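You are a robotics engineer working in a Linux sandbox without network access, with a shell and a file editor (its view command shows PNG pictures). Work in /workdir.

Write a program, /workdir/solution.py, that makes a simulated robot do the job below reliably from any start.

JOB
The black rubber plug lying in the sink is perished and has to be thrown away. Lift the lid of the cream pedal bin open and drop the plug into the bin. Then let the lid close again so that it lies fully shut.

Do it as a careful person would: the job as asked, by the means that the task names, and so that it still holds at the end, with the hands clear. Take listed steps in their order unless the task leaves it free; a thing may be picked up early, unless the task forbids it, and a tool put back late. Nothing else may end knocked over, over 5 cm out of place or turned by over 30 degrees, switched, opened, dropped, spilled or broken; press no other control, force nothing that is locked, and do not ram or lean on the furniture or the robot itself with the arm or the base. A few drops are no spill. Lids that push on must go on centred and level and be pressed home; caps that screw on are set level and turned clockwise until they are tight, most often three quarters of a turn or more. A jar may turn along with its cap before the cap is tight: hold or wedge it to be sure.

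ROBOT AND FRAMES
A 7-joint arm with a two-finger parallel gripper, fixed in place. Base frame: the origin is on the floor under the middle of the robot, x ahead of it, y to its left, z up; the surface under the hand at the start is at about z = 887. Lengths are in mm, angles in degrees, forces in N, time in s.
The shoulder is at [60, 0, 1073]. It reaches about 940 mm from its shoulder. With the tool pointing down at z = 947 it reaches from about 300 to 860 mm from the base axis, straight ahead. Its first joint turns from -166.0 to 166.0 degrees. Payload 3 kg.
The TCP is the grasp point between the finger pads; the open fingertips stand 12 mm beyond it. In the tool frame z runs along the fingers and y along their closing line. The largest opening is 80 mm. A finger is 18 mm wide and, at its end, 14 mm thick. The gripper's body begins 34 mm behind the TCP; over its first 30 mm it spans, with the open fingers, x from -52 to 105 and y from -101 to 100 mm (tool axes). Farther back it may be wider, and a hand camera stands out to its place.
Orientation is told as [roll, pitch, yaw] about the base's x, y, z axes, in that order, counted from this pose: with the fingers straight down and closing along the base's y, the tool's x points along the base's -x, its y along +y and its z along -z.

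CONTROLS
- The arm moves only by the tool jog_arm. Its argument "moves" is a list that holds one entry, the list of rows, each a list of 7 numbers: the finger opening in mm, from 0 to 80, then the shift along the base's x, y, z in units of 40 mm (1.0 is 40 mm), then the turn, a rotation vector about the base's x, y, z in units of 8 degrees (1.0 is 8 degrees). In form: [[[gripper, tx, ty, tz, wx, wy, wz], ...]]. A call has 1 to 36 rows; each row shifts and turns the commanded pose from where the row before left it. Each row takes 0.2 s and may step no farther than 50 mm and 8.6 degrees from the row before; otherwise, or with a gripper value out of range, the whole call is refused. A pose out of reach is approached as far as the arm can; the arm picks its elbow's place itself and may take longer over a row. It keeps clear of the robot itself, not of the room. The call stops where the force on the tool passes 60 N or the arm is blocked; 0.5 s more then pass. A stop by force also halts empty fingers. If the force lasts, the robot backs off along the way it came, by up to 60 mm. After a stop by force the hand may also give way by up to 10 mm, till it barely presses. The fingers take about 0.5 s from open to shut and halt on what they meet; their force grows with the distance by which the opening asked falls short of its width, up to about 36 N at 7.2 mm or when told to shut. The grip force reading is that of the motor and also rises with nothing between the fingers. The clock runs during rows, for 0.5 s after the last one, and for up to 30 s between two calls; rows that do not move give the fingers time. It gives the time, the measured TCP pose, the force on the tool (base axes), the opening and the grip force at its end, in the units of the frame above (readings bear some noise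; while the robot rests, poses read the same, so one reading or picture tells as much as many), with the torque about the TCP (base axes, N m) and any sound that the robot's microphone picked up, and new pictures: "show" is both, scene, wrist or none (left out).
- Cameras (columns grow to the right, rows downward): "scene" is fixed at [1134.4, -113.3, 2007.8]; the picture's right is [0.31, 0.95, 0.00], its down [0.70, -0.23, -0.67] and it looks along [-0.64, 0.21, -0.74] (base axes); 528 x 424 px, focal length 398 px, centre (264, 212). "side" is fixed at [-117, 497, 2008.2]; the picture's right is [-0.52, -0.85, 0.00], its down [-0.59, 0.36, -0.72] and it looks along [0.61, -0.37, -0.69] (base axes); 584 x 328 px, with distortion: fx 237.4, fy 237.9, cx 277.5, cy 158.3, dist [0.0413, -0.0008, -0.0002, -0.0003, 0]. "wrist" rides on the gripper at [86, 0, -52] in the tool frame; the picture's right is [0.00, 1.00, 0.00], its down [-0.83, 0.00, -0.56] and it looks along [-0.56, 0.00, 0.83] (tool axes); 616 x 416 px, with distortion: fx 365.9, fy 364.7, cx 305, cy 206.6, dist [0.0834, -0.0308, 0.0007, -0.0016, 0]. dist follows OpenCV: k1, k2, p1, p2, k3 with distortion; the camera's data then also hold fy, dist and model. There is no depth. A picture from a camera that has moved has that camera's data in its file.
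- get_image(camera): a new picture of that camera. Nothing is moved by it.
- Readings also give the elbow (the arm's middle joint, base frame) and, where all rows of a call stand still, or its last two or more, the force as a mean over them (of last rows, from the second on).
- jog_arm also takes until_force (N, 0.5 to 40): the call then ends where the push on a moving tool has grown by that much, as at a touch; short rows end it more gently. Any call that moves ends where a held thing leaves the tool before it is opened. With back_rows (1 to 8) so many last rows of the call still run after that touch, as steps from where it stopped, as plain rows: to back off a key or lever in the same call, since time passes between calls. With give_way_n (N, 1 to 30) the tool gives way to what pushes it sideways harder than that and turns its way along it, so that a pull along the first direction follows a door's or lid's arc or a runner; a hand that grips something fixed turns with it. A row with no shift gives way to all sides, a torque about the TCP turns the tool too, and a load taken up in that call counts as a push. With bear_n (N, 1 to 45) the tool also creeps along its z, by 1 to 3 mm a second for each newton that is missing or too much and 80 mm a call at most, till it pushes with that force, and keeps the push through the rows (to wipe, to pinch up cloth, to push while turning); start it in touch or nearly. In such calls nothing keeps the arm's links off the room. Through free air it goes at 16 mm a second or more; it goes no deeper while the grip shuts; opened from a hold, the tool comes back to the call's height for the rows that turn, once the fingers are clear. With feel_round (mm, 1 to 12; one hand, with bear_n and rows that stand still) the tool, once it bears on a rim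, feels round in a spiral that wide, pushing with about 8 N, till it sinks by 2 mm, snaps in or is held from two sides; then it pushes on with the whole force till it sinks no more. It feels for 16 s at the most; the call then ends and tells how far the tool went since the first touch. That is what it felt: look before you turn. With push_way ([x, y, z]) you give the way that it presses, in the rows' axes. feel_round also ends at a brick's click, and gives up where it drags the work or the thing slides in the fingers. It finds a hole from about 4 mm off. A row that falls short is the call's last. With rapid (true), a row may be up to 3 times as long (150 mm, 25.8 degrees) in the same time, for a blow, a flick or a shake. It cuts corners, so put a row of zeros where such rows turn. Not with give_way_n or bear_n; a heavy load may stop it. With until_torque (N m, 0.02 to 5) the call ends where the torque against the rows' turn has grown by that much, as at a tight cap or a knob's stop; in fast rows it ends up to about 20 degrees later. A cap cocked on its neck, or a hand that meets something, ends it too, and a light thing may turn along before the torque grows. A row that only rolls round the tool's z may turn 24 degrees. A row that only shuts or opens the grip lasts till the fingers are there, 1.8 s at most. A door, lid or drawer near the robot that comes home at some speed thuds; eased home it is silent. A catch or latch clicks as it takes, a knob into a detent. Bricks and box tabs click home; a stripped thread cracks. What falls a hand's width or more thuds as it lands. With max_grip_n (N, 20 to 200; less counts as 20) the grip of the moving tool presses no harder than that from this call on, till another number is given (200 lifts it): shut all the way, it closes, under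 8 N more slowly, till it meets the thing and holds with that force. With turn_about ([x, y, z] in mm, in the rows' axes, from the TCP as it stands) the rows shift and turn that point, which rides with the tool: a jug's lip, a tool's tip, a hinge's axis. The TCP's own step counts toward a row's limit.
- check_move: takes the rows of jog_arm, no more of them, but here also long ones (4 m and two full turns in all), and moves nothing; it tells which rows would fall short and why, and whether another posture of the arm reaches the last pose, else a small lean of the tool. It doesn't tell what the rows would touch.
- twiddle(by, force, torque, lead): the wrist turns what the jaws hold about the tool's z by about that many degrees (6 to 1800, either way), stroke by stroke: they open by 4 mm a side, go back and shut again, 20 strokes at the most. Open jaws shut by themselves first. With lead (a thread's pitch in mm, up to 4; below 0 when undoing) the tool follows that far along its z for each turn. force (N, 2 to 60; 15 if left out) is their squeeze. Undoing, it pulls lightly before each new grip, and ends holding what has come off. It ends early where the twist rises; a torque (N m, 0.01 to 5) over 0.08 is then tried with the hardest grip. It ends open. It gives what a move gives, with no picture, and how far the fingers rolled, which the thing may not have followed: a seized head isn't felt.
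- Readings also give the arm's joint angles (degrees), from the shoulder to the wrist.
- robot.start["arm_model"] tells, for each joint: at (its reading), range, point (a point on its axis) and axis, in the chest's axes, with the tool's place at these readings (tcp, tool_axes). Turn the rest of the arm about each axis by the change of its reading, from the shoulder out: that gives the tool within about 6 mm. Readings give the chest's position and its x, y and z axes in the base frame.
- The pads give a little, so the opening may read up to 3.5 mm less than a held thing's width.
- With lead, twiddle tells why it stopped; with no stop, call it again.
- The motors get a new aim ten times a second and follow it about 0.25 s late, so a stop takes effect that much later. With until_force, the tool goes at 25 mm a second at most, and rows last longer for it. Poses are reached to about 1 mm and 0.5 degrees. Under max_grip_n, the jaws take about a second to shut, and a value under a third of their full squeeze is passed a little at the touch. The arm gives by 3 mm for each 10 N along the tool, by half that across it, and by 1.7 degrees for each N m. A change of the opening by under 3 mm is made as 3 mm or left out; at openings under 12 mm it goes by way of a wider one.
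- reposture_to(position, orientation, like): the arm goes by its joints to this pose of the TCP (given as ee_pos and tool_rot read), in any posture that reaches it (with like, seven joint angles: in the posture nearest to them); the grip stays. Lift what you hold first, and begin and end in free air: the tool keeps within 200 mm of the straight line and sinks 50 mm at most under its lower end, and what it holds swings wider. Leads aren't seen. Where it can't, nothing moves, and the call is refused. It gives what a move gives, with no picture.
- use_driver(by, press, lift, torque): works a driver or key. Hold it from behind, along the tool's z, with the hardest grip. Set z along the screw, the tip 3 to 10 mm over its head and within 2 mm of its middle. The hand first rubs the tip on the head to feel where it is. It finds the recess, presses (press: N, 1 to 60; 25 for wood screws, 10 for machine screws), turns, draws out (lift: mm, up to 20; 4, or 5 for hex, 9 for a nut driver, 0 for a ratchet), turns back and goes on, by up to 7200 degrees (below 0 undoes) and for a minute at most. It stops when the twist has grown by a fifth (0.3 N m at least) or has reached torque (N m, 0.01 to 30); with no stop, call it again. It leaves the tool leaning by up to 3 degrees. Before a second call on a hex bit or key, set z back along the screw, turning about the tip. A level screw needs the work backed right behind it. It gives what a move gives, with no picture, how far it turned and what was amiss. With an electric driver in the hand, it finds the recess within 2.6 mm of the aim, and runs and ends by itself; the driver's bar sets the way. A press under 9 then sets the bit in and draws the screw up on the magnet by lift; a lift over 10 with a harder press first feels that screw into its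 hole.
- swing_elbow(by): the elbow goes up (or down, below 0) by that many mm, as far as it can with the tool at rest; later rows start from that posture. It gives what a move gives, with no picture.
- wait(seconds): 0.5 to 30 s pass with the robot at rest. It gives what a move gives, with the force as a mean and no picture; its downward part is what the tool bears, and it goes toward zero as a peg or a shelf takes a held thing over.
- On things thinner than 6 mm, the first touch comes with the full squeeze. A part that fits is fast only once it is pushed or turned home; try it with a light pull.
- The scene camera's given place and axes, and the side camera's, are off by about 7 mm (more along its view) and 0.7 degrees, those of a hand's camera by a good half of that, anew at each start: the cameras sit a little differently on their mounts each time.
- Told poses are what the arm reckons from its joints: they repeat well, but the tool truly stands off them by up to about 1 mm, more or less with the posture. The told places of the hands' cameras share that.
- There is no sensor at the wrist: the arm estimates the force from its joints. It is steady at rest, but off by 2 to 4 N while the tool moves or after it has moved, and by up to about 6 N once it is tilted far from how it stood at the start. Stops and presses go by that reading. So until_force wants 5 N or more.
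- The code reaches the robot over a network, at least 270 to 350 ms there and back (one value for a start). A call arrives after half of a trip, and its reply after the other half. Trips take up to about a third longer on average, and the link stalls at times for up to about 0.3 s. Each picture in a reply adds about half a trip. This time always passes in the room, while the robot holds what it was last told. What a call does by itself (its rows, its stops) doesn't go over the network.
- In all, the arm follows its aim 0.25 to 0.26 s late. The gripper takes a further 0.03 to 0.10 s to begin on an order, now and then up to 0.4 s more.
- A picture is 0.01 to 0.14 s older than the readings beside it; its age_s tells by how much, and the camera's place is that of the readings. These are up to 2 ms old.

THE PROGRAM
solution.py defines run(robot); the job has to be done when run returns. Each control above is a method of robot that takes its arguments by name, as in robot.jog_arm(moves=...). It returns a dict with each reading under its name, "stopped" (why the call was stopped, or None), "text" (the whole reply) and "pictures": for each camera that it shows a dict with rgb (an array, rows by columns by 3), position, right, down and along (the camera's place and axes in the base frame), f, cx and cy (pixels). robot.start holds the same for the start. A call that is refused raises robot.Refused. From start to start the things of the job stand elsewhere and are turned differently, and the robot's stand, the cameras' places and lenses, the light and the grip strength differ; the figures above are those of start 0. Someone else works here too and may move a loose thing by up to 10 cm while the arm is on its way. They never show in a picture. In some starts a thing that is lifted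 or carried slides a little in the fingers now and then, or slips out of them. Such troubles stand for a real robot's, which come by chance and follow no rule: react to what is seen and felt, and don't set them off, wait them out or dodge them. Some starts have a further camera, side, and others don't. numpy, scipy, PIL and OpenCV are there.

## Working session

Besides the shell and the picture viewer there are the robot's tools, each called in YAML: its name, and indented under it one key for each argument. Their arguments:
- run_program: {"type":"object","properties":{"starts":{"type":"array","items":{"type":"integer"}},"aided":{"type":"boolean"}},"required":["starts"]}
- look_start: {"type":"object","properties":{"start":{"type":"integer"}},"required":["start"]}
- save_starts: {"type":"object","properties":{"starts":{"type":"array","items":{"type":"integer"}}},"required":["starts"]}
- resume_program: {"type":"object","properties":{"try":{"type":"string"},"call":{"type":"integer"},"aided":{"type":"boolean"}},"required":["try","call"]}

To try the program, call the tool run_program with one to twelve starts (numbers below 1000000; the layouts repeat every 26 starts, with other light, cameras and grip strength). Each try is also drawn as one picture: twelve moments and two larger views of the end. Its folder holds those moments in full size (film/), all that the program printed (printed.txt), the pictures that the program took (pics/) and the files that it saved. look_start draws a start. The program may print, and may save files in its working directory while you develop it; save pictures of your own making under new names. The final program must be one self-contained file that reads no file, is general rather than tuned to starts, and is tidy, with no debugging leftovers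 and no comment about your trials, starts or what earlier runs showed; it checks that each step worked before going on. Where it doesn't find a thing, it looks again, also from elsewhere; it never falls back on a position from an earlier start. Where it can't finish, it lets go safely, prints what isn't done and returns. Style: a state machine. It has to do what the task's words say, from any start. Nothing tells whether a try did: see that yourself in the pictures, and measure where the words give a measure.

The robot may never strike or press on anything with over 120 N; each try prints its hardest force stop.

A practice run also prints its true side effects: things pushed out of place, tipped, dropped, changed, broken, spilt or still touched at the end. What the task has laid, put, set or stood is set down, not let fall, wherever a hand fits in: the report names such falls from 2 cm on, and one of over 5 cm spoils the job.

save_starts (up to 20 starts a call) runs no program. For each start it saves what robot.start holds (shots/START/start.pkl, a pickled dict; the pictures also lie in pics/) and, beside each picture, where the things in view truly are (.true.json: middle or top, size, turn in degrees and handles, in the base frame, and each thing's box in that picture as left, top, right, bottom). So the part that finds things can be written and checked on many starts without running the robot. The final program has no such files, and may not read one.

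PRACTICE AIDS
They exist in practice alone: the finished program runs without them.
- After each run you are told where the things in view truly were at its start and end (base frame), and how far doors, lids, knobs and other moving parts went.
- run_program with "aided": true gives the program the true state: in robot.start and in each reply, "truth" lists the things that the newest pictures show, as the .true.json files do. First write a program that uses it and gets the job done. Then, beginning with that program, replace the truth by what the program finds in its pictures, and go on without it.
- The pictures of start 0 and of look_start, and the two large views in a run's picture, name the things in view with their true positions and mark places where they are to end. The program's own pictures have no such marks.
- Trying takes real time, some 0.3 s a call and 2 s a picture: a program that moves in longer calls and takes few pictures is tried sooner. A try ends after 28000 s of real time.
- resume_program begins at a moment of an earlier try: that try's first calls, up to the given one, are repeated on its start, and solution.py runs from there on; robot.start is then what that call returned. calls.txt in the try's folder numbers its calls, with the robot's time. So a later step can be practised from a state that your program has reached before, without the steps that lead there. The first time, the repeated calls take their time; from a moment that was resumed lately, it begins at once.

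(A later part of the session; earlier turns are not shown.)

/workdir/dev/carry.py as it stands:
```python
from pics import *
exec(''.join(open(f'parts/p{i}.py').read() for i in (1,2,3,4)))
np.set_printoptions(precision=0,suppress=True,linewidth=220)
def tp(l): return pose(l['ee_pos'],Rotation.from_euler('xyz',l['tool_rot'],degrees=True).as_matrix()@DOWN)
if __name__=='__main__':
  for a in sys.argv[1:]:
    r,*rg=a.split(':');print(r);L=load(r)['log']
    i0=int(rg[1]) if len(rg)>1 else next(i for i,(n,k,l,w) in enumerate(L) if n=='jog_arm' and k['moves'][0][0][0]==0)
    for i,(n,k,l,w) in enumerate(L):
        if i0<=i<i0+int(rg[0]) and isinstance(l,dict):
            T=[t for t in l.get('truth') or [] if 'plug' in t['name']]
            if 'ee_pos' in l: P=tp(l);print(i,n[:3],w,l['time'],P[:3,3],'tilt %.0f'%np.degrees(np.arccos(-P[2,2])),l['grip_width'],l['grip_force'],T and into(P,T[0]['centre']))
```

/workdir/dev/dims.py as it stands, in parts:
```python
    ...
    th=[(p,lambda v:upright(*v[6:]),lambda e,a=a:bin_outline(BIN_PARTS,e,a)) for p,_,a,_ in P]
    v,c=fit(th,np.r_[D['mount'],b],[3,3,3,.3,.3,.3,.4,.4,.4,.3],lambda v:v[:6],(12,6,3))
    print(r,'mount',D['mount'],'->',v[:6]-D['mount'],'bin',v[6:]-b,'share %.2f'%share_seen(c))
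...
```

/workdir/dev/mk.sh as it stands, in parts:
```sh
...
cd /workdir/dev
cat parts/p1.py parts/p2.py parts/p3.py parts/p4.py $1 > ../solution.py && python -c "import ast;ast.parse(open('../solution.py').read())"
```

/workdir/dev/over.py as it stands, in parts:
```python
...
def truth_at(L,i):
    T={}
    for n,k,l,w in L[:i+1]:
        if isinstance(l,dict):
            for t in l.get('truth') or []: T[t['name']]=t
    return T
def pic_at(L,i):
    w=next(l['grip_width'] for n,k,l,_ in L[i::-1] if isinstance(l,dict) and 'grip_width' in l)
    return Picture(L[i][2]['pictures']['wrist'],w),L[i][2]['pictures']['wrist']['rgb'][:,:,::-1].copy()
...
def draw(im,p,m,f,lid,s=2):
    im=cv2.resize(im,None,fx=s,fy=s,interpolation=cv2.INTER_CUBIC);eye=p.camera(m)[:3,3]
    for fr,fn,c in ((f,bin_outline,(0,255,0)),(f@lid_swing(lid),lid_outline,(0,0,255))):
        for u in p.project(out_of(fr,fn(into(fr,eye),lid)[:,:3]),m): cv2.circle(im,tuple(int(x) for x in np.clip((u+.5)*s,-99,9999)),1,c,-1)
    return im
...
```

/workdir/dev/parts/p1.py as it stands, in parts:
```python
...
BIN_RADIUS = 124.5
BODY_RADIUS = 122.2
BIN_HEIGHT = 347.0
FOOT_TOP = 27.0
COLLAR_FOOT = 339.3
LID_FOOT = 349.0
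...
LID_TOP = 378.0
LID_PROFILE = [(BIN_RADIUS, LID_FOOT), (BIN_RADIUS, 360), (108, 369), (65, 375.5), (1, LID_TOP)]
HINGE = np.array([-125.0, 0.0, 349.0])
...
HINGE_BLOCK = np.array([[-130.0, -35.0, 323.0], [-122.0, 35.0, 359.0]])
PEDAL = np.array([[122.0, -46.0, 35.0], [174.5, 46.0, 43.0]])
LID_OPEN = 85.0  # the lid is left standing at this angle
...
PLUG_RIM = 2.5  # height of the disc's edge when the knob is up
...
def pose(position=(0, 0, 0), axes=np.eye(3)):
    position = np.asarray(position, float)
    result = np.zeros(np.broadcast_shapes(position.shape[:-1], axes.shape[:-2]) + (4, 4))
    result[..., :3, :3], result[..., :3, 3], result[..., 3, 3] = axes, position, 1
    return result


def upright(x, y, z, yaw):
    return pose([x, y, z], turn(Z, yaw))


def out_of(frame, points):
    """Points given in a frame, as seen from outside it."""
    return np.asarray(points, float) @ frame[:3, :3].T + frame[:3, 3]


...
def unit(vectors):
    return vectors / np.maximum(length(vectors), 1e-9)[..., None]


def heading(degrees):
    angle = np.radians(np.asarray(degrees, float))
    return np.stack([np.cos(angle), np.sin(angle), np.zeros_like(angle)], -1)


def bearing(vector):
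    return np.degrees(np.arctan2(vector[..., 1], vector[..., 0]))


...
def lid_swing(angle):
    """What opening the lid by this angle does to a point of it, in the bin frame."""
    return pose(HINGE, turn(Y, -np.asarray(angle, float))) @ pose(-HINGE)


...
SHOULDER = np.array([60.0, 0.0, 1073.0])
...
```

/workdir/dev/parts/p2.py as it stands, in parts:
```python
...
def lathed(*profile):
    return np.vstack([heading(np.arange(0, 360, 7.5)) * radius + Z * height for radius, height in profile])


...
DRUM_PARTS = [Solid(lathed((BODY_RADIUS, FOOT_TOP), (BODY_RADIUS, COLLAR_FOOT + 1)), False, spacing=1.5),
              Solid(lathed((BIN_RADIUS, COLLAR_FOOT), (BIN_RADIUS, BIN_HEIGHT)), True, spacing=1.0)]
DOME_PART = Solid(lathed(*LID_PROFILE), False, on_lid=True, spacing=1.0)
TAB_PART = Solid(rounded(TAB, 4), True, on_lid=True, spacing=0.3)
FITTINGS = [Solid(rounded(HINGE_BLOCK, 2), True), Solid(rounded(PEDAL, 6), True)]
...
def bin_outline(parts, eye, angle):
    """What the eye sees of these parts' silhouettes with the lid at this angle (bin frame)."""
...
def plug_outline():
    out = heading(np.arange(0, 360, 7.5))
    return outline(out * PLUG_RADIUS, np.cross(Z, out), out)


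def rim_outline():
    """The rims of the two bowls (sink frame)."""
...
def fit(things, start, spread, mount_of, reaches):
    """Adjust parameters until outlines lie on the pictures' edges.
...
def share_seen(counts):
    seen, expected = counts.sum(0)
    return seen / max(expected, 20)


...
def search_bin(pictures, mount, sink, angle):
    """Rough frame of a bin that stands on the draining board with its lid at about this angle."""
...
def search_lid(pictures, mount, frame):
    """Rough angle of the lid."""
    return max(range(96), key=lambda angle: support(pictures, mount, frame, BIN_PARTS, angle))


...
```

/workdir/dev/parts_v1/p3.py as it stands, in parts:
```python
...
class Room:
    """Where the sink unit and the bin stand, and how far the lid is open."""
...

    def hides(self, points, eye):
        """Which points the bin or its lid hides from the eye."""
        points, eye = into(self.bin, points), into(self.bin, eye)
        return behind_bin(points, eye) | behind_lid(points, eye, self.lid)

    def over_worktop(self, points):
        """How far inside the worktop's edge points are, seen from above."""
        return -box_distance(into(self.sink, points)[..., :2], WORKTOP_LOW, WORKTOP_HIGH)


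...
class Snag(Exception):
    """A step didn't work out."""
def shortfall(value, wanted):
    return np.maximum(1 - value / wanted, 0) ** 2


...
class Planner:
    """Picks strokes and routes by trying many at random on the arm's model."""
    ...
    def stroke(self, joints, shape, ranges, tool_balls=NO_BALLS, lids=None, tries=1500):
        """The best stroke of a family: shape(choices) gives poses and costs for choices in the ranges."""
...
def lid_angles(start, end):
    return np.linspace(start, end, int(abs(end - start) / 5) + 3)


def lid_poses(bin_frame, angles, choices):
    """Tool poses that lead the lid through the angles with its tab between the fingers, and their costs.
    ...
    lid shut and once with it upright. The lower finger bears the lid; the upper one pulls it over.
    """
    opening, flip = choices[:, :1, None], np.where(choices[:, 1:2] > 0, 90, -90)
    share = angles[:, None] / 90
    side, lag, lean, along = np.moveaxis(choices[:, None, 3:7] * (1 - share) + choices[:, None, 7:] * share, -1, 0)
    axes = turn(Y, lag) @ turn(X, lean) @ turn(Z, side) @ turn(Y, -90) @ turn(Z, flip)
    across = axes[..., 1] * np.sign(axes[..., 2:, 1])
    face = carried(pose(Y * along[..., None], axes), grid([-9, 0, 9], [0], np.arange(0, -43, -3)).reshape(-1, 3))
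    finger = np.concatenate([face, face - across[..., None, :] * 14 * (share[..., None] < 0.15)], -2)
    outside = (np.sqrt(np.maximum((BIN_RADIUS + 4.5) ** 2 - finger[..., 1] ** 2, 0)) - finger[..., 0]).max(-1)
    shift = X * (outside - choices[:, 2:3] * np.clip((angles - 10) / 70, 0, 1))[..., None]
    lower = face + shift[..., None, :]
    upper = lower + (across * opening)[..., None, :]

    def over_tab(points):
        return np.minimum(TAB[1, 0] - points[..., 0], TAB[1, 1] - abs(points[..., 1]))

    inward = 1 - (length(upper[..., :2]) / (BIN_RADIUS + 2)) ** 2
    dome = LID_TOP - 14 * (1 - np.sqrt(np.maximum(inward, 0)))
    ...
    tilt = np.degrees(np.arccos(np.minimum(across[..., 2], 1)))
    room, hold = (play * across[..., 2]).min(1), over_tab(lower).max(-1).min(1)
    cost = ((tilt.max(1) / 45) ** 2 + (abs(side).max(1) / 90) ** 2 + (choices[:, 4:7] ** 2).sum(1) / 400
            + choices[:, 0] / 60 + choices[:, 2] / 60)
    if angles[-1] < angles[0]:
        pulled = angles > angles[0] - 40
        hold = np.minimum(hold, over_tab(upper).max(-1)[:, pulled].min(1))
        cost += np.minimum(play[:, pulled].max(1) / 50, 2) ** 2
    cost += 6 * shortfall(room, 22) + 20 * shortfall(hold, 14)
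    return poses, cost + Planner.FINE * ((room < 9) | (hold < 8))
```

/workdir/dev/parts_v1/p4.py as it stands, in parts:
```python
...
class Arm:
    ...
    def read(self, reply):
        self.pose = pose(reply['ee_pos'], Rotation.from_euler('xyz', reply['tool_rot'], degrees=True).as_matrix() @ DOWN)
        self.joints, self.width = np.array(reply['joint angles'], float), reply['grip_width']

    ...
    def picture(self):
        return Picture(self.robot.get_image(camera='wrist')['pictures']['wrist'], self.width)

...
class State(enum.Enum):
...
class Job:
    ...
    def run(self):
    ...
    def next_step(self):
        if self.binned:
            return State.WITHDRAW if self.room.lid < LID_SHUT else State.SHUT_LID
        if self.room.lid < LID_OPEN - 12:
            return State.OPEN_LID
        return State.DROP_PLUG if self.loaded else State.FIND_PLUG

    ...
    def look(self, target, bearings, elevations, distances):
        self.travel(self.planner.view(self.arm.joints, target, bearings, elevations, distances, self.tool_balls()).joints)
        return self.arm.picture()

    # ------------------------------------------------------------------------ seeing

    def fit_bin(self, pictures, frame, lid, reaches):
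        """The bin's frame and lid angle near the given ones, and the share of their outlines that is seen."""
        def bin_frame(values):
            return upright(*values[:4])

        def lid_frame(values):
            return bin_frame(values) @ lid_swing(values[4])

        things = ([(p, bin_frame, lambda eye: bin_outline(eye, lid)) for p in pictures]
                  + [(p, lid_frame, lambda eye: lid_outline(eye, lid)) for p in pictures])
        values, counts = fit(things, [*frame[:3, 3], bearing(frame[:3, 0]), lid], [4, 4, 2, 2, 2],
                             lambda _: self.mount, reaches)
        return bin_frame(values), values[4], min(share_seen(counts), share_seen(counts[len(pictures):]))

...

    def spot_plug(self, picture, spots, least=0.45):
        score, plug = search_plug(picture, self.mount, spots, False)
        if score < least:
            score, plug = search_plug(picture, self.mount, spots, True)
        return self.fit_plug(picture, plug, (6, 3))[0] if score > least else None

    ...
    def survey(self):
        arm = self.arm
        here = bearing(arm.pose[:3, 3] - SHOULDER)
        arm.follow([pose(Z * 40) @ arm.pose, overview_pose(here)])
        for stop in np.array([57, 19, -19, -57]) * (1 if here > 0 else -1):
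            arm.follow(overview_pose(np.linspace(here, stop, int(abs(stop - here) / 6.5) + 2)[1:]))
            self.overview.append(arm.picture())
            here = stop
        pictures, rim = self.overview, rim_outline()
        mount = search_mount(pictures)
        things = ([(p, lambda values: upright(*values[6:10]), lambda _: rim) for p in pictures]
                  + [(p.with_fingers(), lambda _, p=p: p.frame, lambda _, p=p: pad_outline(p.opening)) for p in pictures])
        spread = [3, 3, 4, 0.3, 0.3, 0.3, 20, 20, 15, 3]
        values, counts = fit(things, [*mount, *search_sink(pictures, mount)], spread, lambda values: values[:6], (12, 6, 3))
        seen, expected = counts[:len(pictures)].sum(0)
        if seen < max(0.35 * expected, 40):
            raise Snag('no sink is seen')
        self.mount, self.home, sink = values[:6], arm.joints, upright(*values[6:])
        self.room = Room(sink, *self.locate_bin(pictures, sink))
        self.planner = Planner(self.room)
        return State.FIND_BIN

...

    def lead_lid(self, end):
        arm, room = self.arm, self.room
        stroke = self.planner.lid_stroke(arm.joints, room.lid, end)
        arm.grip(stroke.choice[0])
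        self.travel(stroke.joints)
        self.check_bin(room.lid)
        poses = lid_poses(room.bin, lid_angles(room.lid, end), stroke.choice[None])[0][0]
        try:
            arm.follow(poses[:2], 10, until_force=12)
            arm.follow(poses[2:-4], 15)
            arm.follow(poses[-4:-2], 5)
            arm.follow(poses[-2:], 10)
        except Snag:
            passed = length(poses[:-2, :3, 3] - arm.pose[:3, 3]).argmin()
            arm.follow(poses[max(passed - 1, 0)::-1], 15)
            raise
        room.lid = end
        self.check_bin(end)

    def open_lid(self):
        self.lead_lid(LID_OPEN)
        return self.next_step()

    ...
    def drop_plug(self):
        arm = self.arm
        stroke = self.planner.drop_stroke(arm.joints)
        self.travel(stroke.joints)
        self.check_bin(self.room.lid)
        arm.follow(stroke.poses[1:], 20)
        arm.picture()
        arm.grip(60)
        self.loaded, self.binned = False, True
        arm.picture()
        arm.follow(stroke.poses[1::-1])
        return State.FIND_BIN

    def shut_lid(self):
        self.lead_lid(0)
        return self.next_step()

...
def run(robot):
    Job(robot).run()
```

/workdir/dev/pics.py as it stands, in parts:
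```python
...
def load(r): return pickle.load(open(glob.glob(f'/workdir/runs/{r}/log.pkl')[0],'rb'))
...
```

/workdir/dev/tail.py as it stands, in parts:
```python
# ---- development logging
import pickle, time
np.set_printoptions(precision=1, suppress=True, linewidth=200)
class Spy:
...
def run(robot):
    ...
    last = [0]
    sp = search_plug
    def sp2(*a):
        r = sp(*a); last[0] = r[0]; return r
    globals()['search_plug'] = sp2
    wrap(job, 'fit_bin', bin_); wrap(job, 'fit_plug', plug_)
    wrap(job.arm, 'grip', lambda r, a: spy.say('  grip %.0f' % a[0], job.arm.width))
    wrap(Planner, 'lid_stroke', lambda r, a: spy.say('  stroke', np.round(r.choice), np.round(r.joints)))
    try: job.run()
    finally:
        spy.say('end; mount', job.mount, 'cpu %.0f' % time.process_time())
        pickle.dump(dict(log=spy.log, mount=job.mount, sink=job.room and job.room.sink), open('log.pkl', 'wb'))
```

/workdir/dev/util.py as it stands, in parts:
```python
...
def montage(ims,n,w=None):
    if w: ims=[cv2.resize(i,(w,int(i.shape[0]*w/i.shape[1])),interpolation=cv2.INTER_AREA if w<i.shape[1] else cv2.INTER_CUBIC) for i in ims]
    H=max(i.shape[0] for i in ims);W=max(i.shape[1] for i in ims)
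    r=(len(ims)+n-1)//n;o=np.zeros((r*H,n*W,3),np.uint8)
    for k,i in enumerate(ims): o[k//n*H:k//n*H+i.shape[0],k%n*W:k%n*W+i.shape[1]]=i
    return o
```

```bash
cd /workdir/dev && python - <<'E'
s=open('parts/p4.py').read()
a=s.index('    def fit_bin(');b=s.index('    def spot_plug(')
s=s[:a]+'''    def fit_bin(self, pictures, frame, lid, reaches=(6, 3)):
        """The bin's frame and lid angle near the given ones, and the share of its outline that is seen."""
        def bin_frame(values):
            return upright(*values[:4])

        def lid_frame(values):
            return bin_frame(values) @ lid_swing(values[4] - lid)

        things = ([(p, bin_frame, lambda eye: bin_outline(DRUM_PARTS + FITTINGS, eye, lid)) for p in pictures]
                  + [(p, lid_frame, lambda eye: bin_outline([DOME_PART, TAB_PART], eye, lid)) for p in pictures])
        values, counts = fit(things, [*frame[:3, 3], bearing(frame[:3, 0]), lid], [4, 4, 1, 2, 2],
                             lambda _: self.mount, reaches)
        return bin_frame(values), values[4], share_seen(counts)

    def check_bin(self):
        """Make sure from close by that the bin and its lid are still where they were seen."""
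        frame, lid, share = self.fit_bin([self.arm.picture()], self.room.bin, self.room.lid, (12, 6, 3))
        if share < 0.35:
            raise Snag("the bin or its lid isn't where it was seen")

'''+s[b:]
a=s.index('        self.room = Room(sink, *self.locate_bin');b=s.index('    def lead_lid(')
s=s[:a]+'''        frame, lid, share = self.measure_bin(pictures, search_bin(pictures, self.mount, sink, 0))
        if share < 0.45:
            raise Snag('no bin is seen standing by the sink')
        self.room = Room(sink, frame, lid)
        self.planner = Planner(self.room)
        return State.FIND_BIN

    def measure_bin(self, pictures, frame):
        return self.fit_bin(pictures, frame, search_lid(pictures, self.mount, frame))

    def find_bin(self):
        room = self.room
        front = bearing(room.bin[:3, 0])
        toward = bearing(heading(front) * 0.7 + unit((SHOULDER - room.bin[:3, 3]) * [1, 1, 0]))
        target = out_of(room.bin, Z * (BIN_HEIGHT - 40 + 1.4 * room.lid))
        pictures = [self.look(target, toward + np.array([-80, 80]), (15, 55), (330, 520))]
        frame, lid, share = self.measure_bin(pictures, room.bin)
        if share < 0.45:
            frame, lid, share = self.measure_bin(pictures, search_bin(pictures, self.mount, room.sink, room.lid))
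        if share < 0.45:
            raise Snag('the bin is not seen')
        room.bin, room.lid = frame, lid
        return self.next_step()

'''+s[b:]
s=s.replace('''        self.check_bin(room.lid)
        poses = lid_poses(room.bin, lid_angles(room.lid, end), stroke.choice[None])[0][0]
''','''        self.check_bin()
        poses = stroke.poses
''').replace("        self.check_bin(end)\n","        arm.picture()\n").replace("self.check_bin(self.room.lid)","self.check_bin()")
s=s.replace('''        self.lead_lid(LID_OPEN)
        return self.next_step()''','''        self.lead_lid(LID_OPEN)
        return State.FIND_BIN''').replace('''        self.lead_lid(0)
        return self.next_step()''','''        self.lead_lid(0)
        return State.FIND_BIN''')
open('parts/p4.py','w').write(s)
s=open('parts/p3.py').read()
a=s.index('    def hides(self');b=s.index('    def over_worktop(')
s=s[:a]+s[b:]
s=s.replace('''    finger = np.concatenate([face, face - across[..., None, :] * 14 * (share[..., None] < 0.15)], -2)
    outside = (np.sqrt(np.maximum((BIN_RADIUS + 4.5) ** 2 - finger[..., 1] ** 2, 0)) - finger[..., 0]).max(-1)
''','''    finger = np.concatenate([face, face - across[..., None, :] * 14 * (share[..., None] < 0.15)], -2)
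    outside = (np.sqrt(np.maximum((BIN_RADIUS + 6) ** 2 - finger[..., 1] ** 2, 0)) - finger[..., 0]).max(-1)
''').replace("20 * shortfall(hold, 14)","20 * shortfall(hold, 13)")
open('parts/p3.py','w').write(s)
s=open('parts/p1.py').read()
s=s.replace("(BIN_RADIUS, 360), (108, 369), (65, 375.5)","(BIN_RADIUS, 359), (105, 372), (65, 376)")
open('parts/p1.py','w').write(s)
s=open('tail.py').read()
s=s.replace("    try: job.run()","""    if CHEAT:
        fb = job.fit_bin
        def cheat(*a):
            fb(*a); T = spy.T['pedal bin']
            return upright(*T['centre'][:2], T['foot_top_z'][0], T['yaw'] - 90), spy.T['pedal bin lid']['now'], 1
        job.fit_bin = cheat
        fp = job.fit_plug
        def cheat2(*a):
            fp(*a); T = spy.T['sink plug']
            return pose([*T['centre'][:2], T['foot_top_z'][0] + PLUG_RIM]), 1
        job.fit_plug = cheat2
    try: job.run()""").replace("import pickle, time","import pickle, time\nCHEAT = True")
open('tail.py','w').write(s)
E
./mk.sh tail.py
```

```text
(no output)
```

run_program:
  starts: [1,2,3,5,9,12,14,16,20,21]
  aided: true

```text
start 1: the program ran to its end; ended at 152 s after 71 calls; force stops 0; side effects: none; picture: runs/011_start1/film.png
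truly, at the start (base frame, mm): pedal bin lid middle [603.0, 369.0, 1258.0], turned to -0.0 degrees (shut 0.0, open 94.0); sink plug middle [134.0, 732.0, 670.0], turned 157.0 degrees; pedal bin middle [604.0, 369.0, 1068.0], turned -97.0 degrees
truly, at the end (base frame, mm): pedal bin lid middle [603.0, 369.0, 1258.0], turned to -0.0 degrees (shut 0.0, open 94.0); sink plug middle [602.0, 363.0, 934.0], turned 110.0 degrees; pedal bin middle [604.0, 369.0, 1068.0], turned -97.0 degrees
truly, parts that move: pedal bin lid turns from 0 (shut) to 94 (open) degrees: -0 at the start, -0 to 85.9 on the way, -0 at the end; pedal turns from 0 (shut) to 6 (open) degrees: -0 at the start, -0 to -0 on the way, -0 at the end; extractor switch turns from -10 (shut) to 10 (open) degrees: -10 at the start, -10 to -10 on the way, -10 at the end; mixer spout turns from -45 (shut) to 45 (open) degrees: 19 at the start, 19 to 19 on the way, 19 at the end; mixer head turns from -60 (shut) to 60 (open) degrees: -60 at the start, -60 to -60 on the way, -60 at the end; mixer lever turns from 0 (shut) to 28 (open) degrees: -0 at the start, -0 to -0 on the way, -0 at the end

start 2: the program ran to its end; ended at 137 s after 67 calls; force stops 0; side effects: none; picture: runs/011_start2/film.png
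truly, at the start (base frame, mm): pedal bin lid middle [439.0, 350.0, 1251.0], turned to -0.0 degrees (shut 0.0, open 94.0); sink plug middle [81.0, 602.0, 662.0], turned -41.0 degrees; pedal bin middle [440.0, 350.0, 1060.0], turned -49.0 degrees
truly, at the end (base frame, mm): pedal bin lid middle [439.0, 350.0, 1251.0], turned to -0.0 degrees (shut 0.0, open 94.0); sink plug middle [447.0, 357.0, 926.0], turned -91.0 degrees; pedal bin middle [440.0, 350.0, 1060.0], turned -49.0 degrees
truly, parts that move: pedal bin lid turns from 0 (shut) to 94 (open) degrees: -0 at the start, -0 to 85.4 on the way, -0 at the end; pedal turns from 0 (shut) to 6 (open) degrees: -0 at the start, -0 to -0 on the way, -0 at the end; extractor switch turns from -10 (shut) to 10 (open) degrees: -10 at the start, -10 to -10 on the way, -10 at the end; mixer spout turns from -45 (shut) to 45 (open) degrees: 19 at the start, 19 to 19 on the way, 19 at the end; mixer head turns from -60 (shut) to 60 (open) degrees: -60 at the start, -60 to -60 on the way, -60 at the end; mixer lever turns from 0 (shut) to 28 (open) degrees: -0 at the start, -0 to -0 on the way, -0 at the end

start 3: the program ran to its end; ended at 144 s after 69 calls; force stops 0; side effects: none; picture: runs/011_start3/film.png
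truly, at the start (base frame, mm): pedal bin lid middle [666.0, 64.0, 1252.0], turned to -0.0 degrees (shut 0.0, open 94.0); sink plug middle [654.0, 558.0, 664.0], turned 141.0 degrees; pedal bin middle [667.0, 64.0, 1062.0], turned -109.0 degrees; extractor switch middle [867.0, -140.0, 1465.0], turned to -10.0 degrees (shut -10.0, open 10.0); pedal middle [525.0, 112.0, 928.0], turned to -0.0 degrees (shut 0.0, open 6.0)
truly, at the end (base frame, mm): pedal bin lid middle [666.0, 64.0, 1252.0], turned to -0.0 degrees (shut 0.0, open 94.0); sink plug middle [658.0, 59.0, 928.0], turned 102.0 degrees; pedal bin middle [667.0, 64.0, 1062.0], turned -109.0 degrees
truly, parts that move: pedal bin lid turns from 0 (shut) to 94 (open) degrees: -0 at the start, -0 to 85.9 on the way, -0 at the end; extractor switch turns from -10 (shut) to 10 (open) degrees: -10 at the start, -10 to -10 on the way, -10 at the end; pedal turns from 0 (shut) to 6 (open) degrees: -0 at the start, -0 to -0 on the way, -0 at the end; mixer spout turns from -45 (shut) to 45 (open) degrees: 19 at the start, 19 to 19 on the way, 19 at the end; mixer head turns from -60 (shut) to 60 (open) degrees: -60 at the start, -60 to -60 on the way, -60 at the end; mixer lever turns from 0 (shut) to 28 (open) degrees: -0 at the start, -0 to -0 on the way, -0 at the end; water heat dial turns from 0 (shut) to 210 (open) degrees: 70 at the start, 70 to 70 on the way, 70 at the end

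start 5: the program ran to its end; ended at 132 s after 64 calls; force stops 0; side effects: none; picture: runs/011_start5/film.png
truly, at the start (base frame, mm): pedal bin lid middle [683.0, -126.0, 1246.0], turned to -0.0 degrees (shut 0.0, open 94.0); sink plug middle [547.0, 233.0, 657.0], turned -1.0 degrees; pedal bin middle [684.0, -126.0, 1055.0], turned -125.0 degrees; pedal middle [561.0, -40.0, 922.0], turned to -0.0 degrees (shut 0.0, open 6.0); extractor switch middle [853.0, -260.0, 1458.0], turned to -10.0 degrees (shut -10.0, open 10.0)
truly, at the end (base frame, mm): pedal bin lid middle [683.0, -126.0, 1246.0], turned to -0.0 degrees (shut 0.0, open 94.0); pedal bin middle [684.0, -126.0, 1055.0], turned -125.0 degrees
truly, parts that move: pedal bin lid turns from 0 (shut) to 94 (open) degrees: -0 at the start, -0 to 85.7 on the way, -0 at the end; pedal turns from 0 (shut) to 6 (open) degrees: -0 at the start, -0 to -0 on the way, -0 at the end; extractor switch turns from -10 (shut) to 10 (open) degrees: -10 at the start, -10 to -10 on the way, -10 at the end; mixer spout turns from -45 (shut) to 45 (open) degrees: 19 at the start, 19 to 19 on the way, 19 at the end

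start 9: the program ran to its end; ended at 136 s after 69 calls; force stops 0; side effects: none; picture: runs/011_start9/film.png
truly, at the start (base frame, mm): pedal bin lid middle [609.0, -368.0, 1245.0], turned to -0.0 degrees (shut 0.0, open 94.0); sink plug middle [725.0, -37.0, 657.0], turned -13.0 degrees; pedal bin middle [608.0, -368.0, 1055.0], turned 106.0 degrees
truly, at the end (base frame, mm): pedal bin lid middle [609.0, -368.0, 1245.0], turned to -0.0 degrees (shut 0.0, open 94.0); sink plug middle [614.0, -365.0, 921.0], turned -63.0 degrees; pedal bin middle [608.0, -368.0, 1055.0], turned 106.0 degrees
truly, parts that move: pedal bin lid turns from 0 (shut) to 94 (open) degrees: -0 at the start, -0 to 85.2 on the way, -0 at the end; pedal turns from 0 (shut) to 6 (open) degrees: -0 at the start, -0 to -0 on the way, -0 at the end; extractor switch turns from -10 (shut) to 10 (open) degrees: -10 at the start, -10 to -10 on the way, -10 at the end; water heat dial turns from 0 (shut) to 210 (open) degrees: 70 at the start, 70 to 70 on the way, 70 at the end; mixer spout turns from -45 (shut) to 45 (open) degrees: 19 at the start, 19 to 19 on the way, 19 at the end; mixer lever turns from 0 (shut) to 28 (open) degrees: -0 at the start, -0 to -0 on the way, -0 at the end; mixer head turns from -60 (shut) to 60 (open) degrees: -60 at the start, -60 to -60 on the way, -60 at the end

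start 12: the program ran to its end; ended at 162 s after 79 calls; force stops 0; side effects: none; picture: runs/011_start12/film.png
truly, at the start (base frame, mm): pedal bin lid middle [191.0, -621.0, 1240.0], turned to -0.0 degrees (shut 0.0, open 94.0); sink plug middle [435.0, -284.0, 652.0], turned -172.0 degrees; pedal bin middle [192.0, -621.0, 1050.0], turned -132.0 degrees; water heater switch middle [802.0, -216.0, 1652.0], turned to 10.0 degrees (shut -10.0, open 10.0)
truly, at the end (base frame, mm): pedal bin lid middle [191.0, -621.0, 1240.0], turned to -0.0 degrees (shut 0.0, open 94.0); sink plug middle [225.0, -669.0, 916.0], turned 152.0 degrees; pedal bin middle [192.0, -621.0, 1050.0], turned -132.0 degrees
truly, parts that move: pedal bin lid turns from 0 (shut) to 94 (open) degrees: -0 at the start, -0 to 85.5 on the way, -0 at the end; water heater switch turns from -10 (shut) to 10 (open) degrees: 10 at the start, 10 to 10 on the way, 10 at the end; pedal turns from 0 (shut) to 6 (open) degrees: -0 at the start, -0 to -0 on the way, -0 at the end; extractor switch turns from -10 (shut) to 10 (open) degrees: -10 at the start, -10 to -10 on the way, -10 at the end; mixer spout turns from -45 (shut) to 45 (open) degrees: 19 at the start, 19 to 19 on the way, 19 at the end; mixer head turns from -60 (shut) to 60 (open) degrees: -60 at the start, -60 to -60 on the way, -60 at the end; mixer lever turns from 0 (shut) to 28 (open) degrees: -0 at the start, -0 to -0 on the way, -0 at the end
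PICK_PLUG: the plug isn't where it was

start 14: the program ran to its end; ended at 139 s after 64 calls; force stops 0; side effects: none; picture: runs/011_start14/film.png
truly, at the start (base frame, mm): pedal bin lid middle [570.0, 78.0, 1240.0], turned to -0.0 degrees (shut 0.0, open 94.0); sink plug middle [571.0, 465.0, 652.0], turned -14.0 degrees; pedal bin middle [571.0, 78.0, 1050.0], turned -90.0 degrees
truly, at the end (base frame, mm): pedal bin lid middle [570.0, 78.0, 1240.0], turned to -0.0 degrees (shut 0.0, open 94.0); sink plug middle [568.0, 78.0, 916.0], turned -53.0 degrees; pedal bin middle [571.0, 78.0, 1050.0], turned -90.0 degrees
truly, parts that move: pedal bin lid turns from 0 (shut) to 94 (open) degrees: -0 at the start, -0 to 85.4 on the way, -0 at the end; pedal turns from 0 (shut) to 6 (open) degrees: -0 at the start, -0 to -0 on the way, -0 at the end; extractor switch turns from -10 (shut) to 10 (open) degrees: -10 at the start, -10 to -10 on the way, -10 at the end; mixer spout turns from -45 (shut) to 45 (open) degrees: 19 at the start, 19 to 19 on the way, 19 at the end; mixer lever turns from 0 (shut) to 28 (open) degrees: -0 at the start, -0 to -0 on the way, -0 at the end; mixer head turns from -60 (shut) to 60 (open) degrees: -60 at the start, -60 to -60 on the way, -60 at the end

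start 16: the program ran to its end; ended at 167 s after 79 calls; force stops 0; side effects: none; picture: runs/011_start16/film.png
truly, at the start (base frame, mm): pedal bin lid middle [598.0, -147.0, 1257.0], turned to -0.0 degrees (shut 0.0, open 94.0); sink plug middle [422.0, 385.0, 669.0], turned 150.0 degrees; pedal bin middle [598.0, -146.0, 1067.0], turned 1.0 degrees; extractor switch middle [799.0, -301.0, 1470.0], turned to -10.0 degrees (shut -10.0, open 10.0); pedal middle [601.0, -296.0, 933.0], turned to -0.0 degrees (shut 0.0, open 6.0)
truly, at the end (base frame, mm): pedal bin lid middle [598.0, -147.0, 1257.0], turned to -0.0 degrees (shut 0.0, open 94.0); sink plug middle [597.0, -149.0, 933.0], turned 128.0 degrees; pedal bin middle [598.0, -146.0, 1067.0], turned 1.0 degrees
truly, parts that move: pedal bin lid turns from 0 (shut) to 94 (open) degrees: -0 at the start, -0 to 85.1 on the way, -0 at the end; extractor switch turns from -10 (shut) to 10 (open) degrees: -10 at the start, -10 to -10 on the way, -10 at the end; pedal turns from 0 (shut) to 6 (open) degrees: -0 at the start, -0 to -0 on the way, -0 at the end; water heat dial turns from 0 (shut) to 210 (open) degrees: 70 at the start, 70 to 70 on the way, 70 at the end; mixer spout turns from -45 (shut) to 45 (open) degrees: 19 at the start, 19 to 19 on the way, 19 at the end; mixer head turns from -60 (shut) to 60 (open) degrees: -60 at the start, -60 to -60 on the way, -60 at the end; mixer lever turns from 0 (shut) to 28 (open) degrees: -0 at the start, -0 to -0 on the way, -0 at the end
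PICK_PLUG: the plug isn't where it was

start 20: the program ran to its end; ended at 144 s after 70 calls; force stops 0; side effects: none; picture: runs/011_start20/film.png
truly, at the start (base frame, mm): pedal bin lid middle [519.0, 154.0, 1259.0], turned to -0.0 degrees (shut 0.0, open 94.0); sink plug middle [325.0, 538.0, 670.0], turned -100.0 degrees; pedal bin middle [518.0, 153.0, 1068.0], turned 135.0 degrees
truly, at the end (base frame, mm): pedal bin lid middle [519.0, 154.0, 1259.0], turned to -0.0 degrees (shut 0.0, open 94.0); sink plug middle [531.0, 141.0, 934.0], turned -106.0 degrees; pedal bin middle [518.0, 153.0, 1068.0], turned 135.0 degrees
truly, parts that move: pedal bin lid turns from 0 (shut) to 94 (open) degrees: -0 at the start, -0 to 85.5 on the way, -0 at the end; pedal turns from 0 (shut) to 6 (open) degrees: -0 at the start, -0 to -0 on the way, -0 at the end; water heat dial turns from 0 (shut) to 210 (open) degrees: 70 at the start, 70 to 70 on the way, 70 at the end; water heater switch turns from -10 (shut) to 10 (open) degrees: 10 at the start, 10 to 10 on the way, 10 at the end; mixer lever turns from 0 (shut) to 28 (open) degrees: -0 at the start, -0 to -0 on the way, -0 at the end; mixer spout turns from -45 (shut) to 45 (open) degrees: 19 at the start, 19 to 19 on the way, 19 at the end; mixer head turns from -60 (shut) to 60 (open) degrees: -60 at the start, -60 to -60 on the way, -60 at the end; extractor switch turns from -10 (shut) to 10 (open) degrees: -10 at the start, -10 to -10 on the way, -10 at the end

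start 21: the program ran to its end; ended at 138 s after 65 calls; force stops 0; side effects: none; picture: runs/011_start21/film.png
truly, at the start (base frame, mm): pedal bin lid middle [503.0, -482.0, 1250.0], turned to -0.0 degrees (shut 0.0, open 94.0); sink plug middle [727.0, 78.0, 661.0], turned 80.0 degrees; pedal bin middle [504.0, -482.0, 1059.0], turned -109.0 degrees
truly, at the end (base frame, mm): pedal bin lid middle [503.0, -482.0, 1250.0], turned to -0.0 degrees (shut 0.0, open 94.0); sink plug middle [513.0, -517.0, 925.0], turned 92.0 degrees; pedal bin middle [504.0, -482.0, 1059.0], turned -109.0 degrees
truly, parts that move: pedal bin lid turns from 0 (shut) to 94 (open) degrees: -0 at the start, -0 to 85.8 on the way, -0 at the end; pedal turns from 0 (shut) to 6 (open) degrees: -0 at the start, -0 to -0 on the way, -0 at the end; extractor switch turns from -10 (shut) to 10 (open) degrees: -10 at the start, -10 to -10 on the way, -10 at the end; mixer spout turns from -45 (shut) to 45 (open) degrees: 19 at the start, 19 to 19 on the way, 19 at the end; mixer head turns from -60 (shut) to 60 (open) degrees: -60 at the start, -60 to -60 on the way, -60 at the end; mixer lever turns from 0 (shut) to 28 (open) degrees: -0 at the start, -0 to -0 on the way, -0 at the end
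```

```bash
cd /workdir/dev && grep -hE "EXTRA|REFUSED" ../runs/011_*/notes.txt | cut -c1-160; for s in 1 2 3 5 9 12 14 16 20 21; do tail -1 ../runs/011_start$s/notes.txt; done; python - <<'E'
s=open('dims.py').read()
s=s.replace("    v,c=fit(th,np.r_[D['mount'],b],[3,3,3,.3,.3,.3,.4,.4,.4,.3],lambda v:v[:6],(12,6,3))","""    th=[(p,lambda v:upright(*v[6:10]),o) for p,_,o in th];nb=len(th)
    rim=rim_outline();sk=[*D['sink'][:2,3],b[2],bearing(D['sink'][:3,0])]
    th+=[(p,lambda v:upright(*v[10:14]),lambda e:rim) for p,_,a,w in P if w=='survey']
    I=[i for i,(n,k,l,w) in enumerate(L) if n=='get_image' and w in('find_plug','pick_plug')][-4:];T=truth_at(L,I[-1])['sink plug'];pl=[*T['centre'][:2],T['foot_top_z'][0]+PLUG_RIM]
    th+=[(pic_at(L,i)[0],lambda v:pose(v[14:17]),lambda e:plug_outline()) for i in I]
    v,c=fit(th,np.r_[D['mount'],b,sk,pl],[3,3,3,.3,.3,.3,.15,.15,.15,.2,10,10,10,2,.3,.3,1],lambda v:v[:6],(12,6,3))
    print('sinkz %.1f'%(v[12]-b[2]),'plug',v[14:]-pl,end=' ');v=v[:10];c=c[:nb];M[r]=v""").replace("R={};","R={};M={};")
s+="pickle.dump(M,open('mounts.pkl','wb'));print(np.round(np.mean([M[r][:6] for r in M],0),2).tolist(),np.round(np.mean([M[r][:6]-load(r)['mount'] for r in M],0),2).tolist())\n"
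open('dims.py','w').write(s)
E
OMP_NUM_THREADS=1 python dims.py $(ls ../runs | grep ^011)
```

```text
44 t96 EXTRA jog_arm {'heard': 'thud'} None
57 t116 EXTRA jog_arm {'heard': 'thud'} None
45 t98 EXTRA jog_arm {'heard': 'thud'} None
58 t122 EXTRA jog_arm {'heard': 'thud'} None
72 t156 EXTRA jog_arm {'heard': 'thud'} None
46 t94 EXTRA jog_arm {'heard': 'thud'} None
58 t124 EXTRA jog_arm {'heard': 'thud'} None
45 t94 EXTRA jog_arm {'heard': 'thud'} None
46 t98 EXTRA jog_arm {'heard': 'thud'} None
47 t98 EXTRA jog_arm {'heard': 'thud'} None
47 t96 EXTRA jog_arm {'heard': 'thud'} None
58 t123 EXTRA jog_arm {'heard': 'thud'} None
46 t91 EXTRA jog_arm {'heard': 'thud'} None
58 t119 EXTRA jog_arm {'heard': 'thud'} None
71 t152 end; mount [  5.1   4.5 -11.    0.1  -0.1   0.2] cpu 19
67 t137 end; mount [ 1.5 -0.4 -2.3  0.1 -0.2  0.3] cpu 18
69 t144 end; mount [2.2 1.3 2.  0.5 0.2 0.1] cpu 19
64 t132 end; mount [-2.3  0.7  2.7  0.3 -0.1 -0. ] cpu 19
69 t136 end; mount [ 2.9 -0.6  1.5 -0.   0.4  0.1] cpu 16
79 t161 end; mount [-2.6  0.9 -2.1 -0.1  0.2  0.2] cpu 20
64 t138 end; mount [-2.9  0.5 -2.8 -0.3 -0.1  0.1] cpu 17
79 t167 end; mount [ -3.5   4.  -11.3   0.2  -0.5   0.1] cpu 20
70 t144 end; mount [ 0.   3.1  2.   0.1 -0.4 -0.2] cpu 17
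65 t138 end; mount [ 0.5 -3.2  1.7 -0.1  0.3  0.2] cpu 18
sinkz -1.0 plug [-0.  -0.2  0.6] 011_start1 mount [  5.1   4.5 -11.    0.1  -0.1   0.2] -> [ 0.1 -0.3 -0.6 -0.1 -0.   0.1] bin [-0.5 -0.1 -0.5  0.1] share 0.69
sinkz -1.6 plug [0.1 0.4 1.8] 011_start12 mount [-2.6  0.9 -2.1 -0.1  0.2  0.2] -> [ 0.4 -0.2  0.2  0.   0.   0. ] bin [ 0.2 -0.2  0.1 -0.4] share 0.67
sinkz -1.4 plug [ 0.5 -0.4  2.2] 011_start14 mount [-2.9  0.5 -2.8 -0.3 -0.1  0.1] -> [-0.6 -0.3  0.8  0.   0.2 -0.1] bin [ 0.  -0.2  0.1  0.5] share 0.70
sinkz -0.7 plug [0.1 1.3 0.7] 011_start16 mount [ -3.5   4.  -11.3   0.2  -0.5   0.1] -> [-0.8  0.4 -0.6 -0.2  0.3 -0.2] bin [-1.1 -0.5  0.4  0. ] share 0.72
sinkz 1.7 plug [-0.4 -0.7  0.3] 011_start2 mount [ 1.5 -0.4 -2.3  0.1 -0.2  0.3] -> [-0.9 -1.4  1.3 -0.6  0.3 -0.1] bin [-0.1 -0.4 -1.1  0.1] share 0.71
sinkz -1.8 plug [0.1 0.1 0.6] 011_start20 mount [ 0.   3.1  2.   0.1 -0.4 -0.2] -> [ 0.4  0.1  0.3  0.  -0.1  0.2] bin [ 0.6  0.5 -0.9 -0.2] share 0.68
sinkz -0.8 plug [0.9 0.2 1.6] 011_start21 mount [ 0.5 -3.2  1.7 -0.1  0.3  0.2] -> [ 0.4 -0.6  0.4  0.  -0.   0.1] bin [-0.1  0.  -0.3 -0.4] share 0.71
sinkz -0.2 plug [ 0.3 -0.1 -0.3] 011_start3 mount [2.2 1.3 2.  0.5 0.2 0.1] -> [-1.  -0.9  0.7 -0.3  0.4 -0.1] bin [-0.3 -0.8 -0.1  0.4] share 0.70
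sinkz -1.5 plug [ 0.  -0.8  1.7] 011_start5 mount [-2.3  0.7  2.7  0.3 -0.1 -0. ] -> [-1.5 -0.7  0.9 -0.3  0.4 -0.2] bin [-0.3 -0.3 -0.4  0.3] share 0.68
sinkz 3.5 plug [ 1.1 -0.   2.4] 011_start9 mount [ 2.9 -0.6  1.5 -0.   0.4  0.1] -> [-0.  -0.4  0.3 -0.2 -0.1  0.1] bin [ 0.  -0.4  0.2  0.3] share 0.72
body 2053 [27.0, 339.3] dr [-0.1  0.1] dz [-1.2  0. ]
collar 3790 [339.3, 347.0] dr [-1.2 -0.3] dz [-1.4 -1.5]
hinge 299 [-124.8  -34.9  312.9 -118.6   34.7  359.3] [  5.2   0.1 -10.1   3.4  -0.3   0.3]
pedal 1148 [123.6 -47.7  37.  175.2  47.5  40.8] [ 1.6 -1.7  2.   0.7  1.5 -2.2]
dome 5036 [349.0, 359, 372, 376, 378.0] dr [ 0.3  0.3  0.4 -0.3 -0. ] dz [-0.1 -0.5  1.8  0.6  0. ]
tab 6722 [ 68.1 -35.3 351.7 144.3  35.4 356.3] [-47.9   0.2   0.   -0.1  -0.1  -0. ]
[-0.26, 0.66, -1.6, -0.07, 0.12, 0.1] [-0.35, -0.42, 0.36, -0.16, 0.14, -0.01]
```

```bash
cd /workdir/dev && python - <<'E'
s=open('parts/p1.py').read()
s=s.replace("BIN_HEIGHT = 347.0","BIN_HEIGHT = 346.0").replace("COLLAR_FOOT = 339.3","COLLAR_RADIUS = 123.6\nCOLLAR_FOOT = 337.9").replace("FOOT_TOP = 27.0","FOOT_TOP = 25.8").replace("(BIN_RADIUS, 359), (105, 372), (65, 376)","(BIN_RADIUS, 358.6), (105, 374), (65, 376.8)")
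s=s.replace("PEDAL = np.array([[122.0, -46.0, 35.0], [174.5, 46.0, 43.0]])","PEDAL = np.array([[123.5, -47.5, 36.0], [175.0, 47.5, 41.5]])")
open('parts/p1.py','w').write(s)
s=open('parts/p2.py').read()
s=s.replace("lathed((BIN_RADIUS, COLLAR_FOOT), (BIN_RADIUS, BIN_HEIGHT))","lathed((COLLAR_RADIUS, COLLAR_FOOT), (COLLAR_RADIUS, BIN_HEIGHT))")
open('parts/p2.py','w').write(s)
E
cat > t.py <<'E'
from over import *
M=pickle.load(open('mounts.pkl','rb'))
for r in M:
    L=load(r)['log']
    for i,(n,k,l,w) in enumerate(L):
        if isinstance(l,dict) and 'heard' in l and w!='drop_plug': print(r,i,w,truth_at(L,i-1)['pedal bin lid']['now'],truth_at(L,i)['pedal bin lid']['now'],l['grip_width'])
ims=[]
for r,w,j in (('011_start9','find_bin',0),('011_start20','survey',2),('011_start9','find_bin',1),('011_start20','find_bin',1),('011_start16','shut_lid',0),('011_start16','open_lid',0)):
    L=load(r)['log'];i=[i for i,e in enumerate(L) if e[0]=='get_image' and e[3]==w][j];p,im=pic_at(L,i)
    ims.append(draw(im,p,M[r][:6],upright(*M[r][6:]),truth_at(L,i)['pedal bin lid']['now'],1.3))
cv2.imwrite('a.jpg',montage(ims,2))
E
python t.py
```

```text
011_start16 72 shut_lid 8.6 -0.0 34.9
011_start2 58 shut_lid 9.2 0.2 41.3
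011_start5 58 shut_lid 9.4 0.2 55.2
011_start9 58 shut_lid 9.1 0.1 29.4Traceback (most recent call last):
  File "/workdir/dev/t.py", line 10, in <module>
    ims.append(draw(im,p,M[r][:6],upright(*M[r][6:]),truth_at(L,i)['pedal bin lid']['now'],1.3))
               ~~~~^^^^^^^^^^^^^^^^^^^^^^^^^^^^^^^^^^^^^^^^^^^^^^^^^^^^^^^^^^^^^^^^^^^^^^^^^^^^
  File "/workdir/dev/over.py", line 15, in draw
    for fr,fn,c in ((f,bin_outline,(0,255,0)),(f@lid_swing(lid),lid_outline,(0,0,255))):
                                                                ^^^^^^^^^^^
NameError: name 'lid_outline' is not defined. Did you mean: 'bin_outline'?
```

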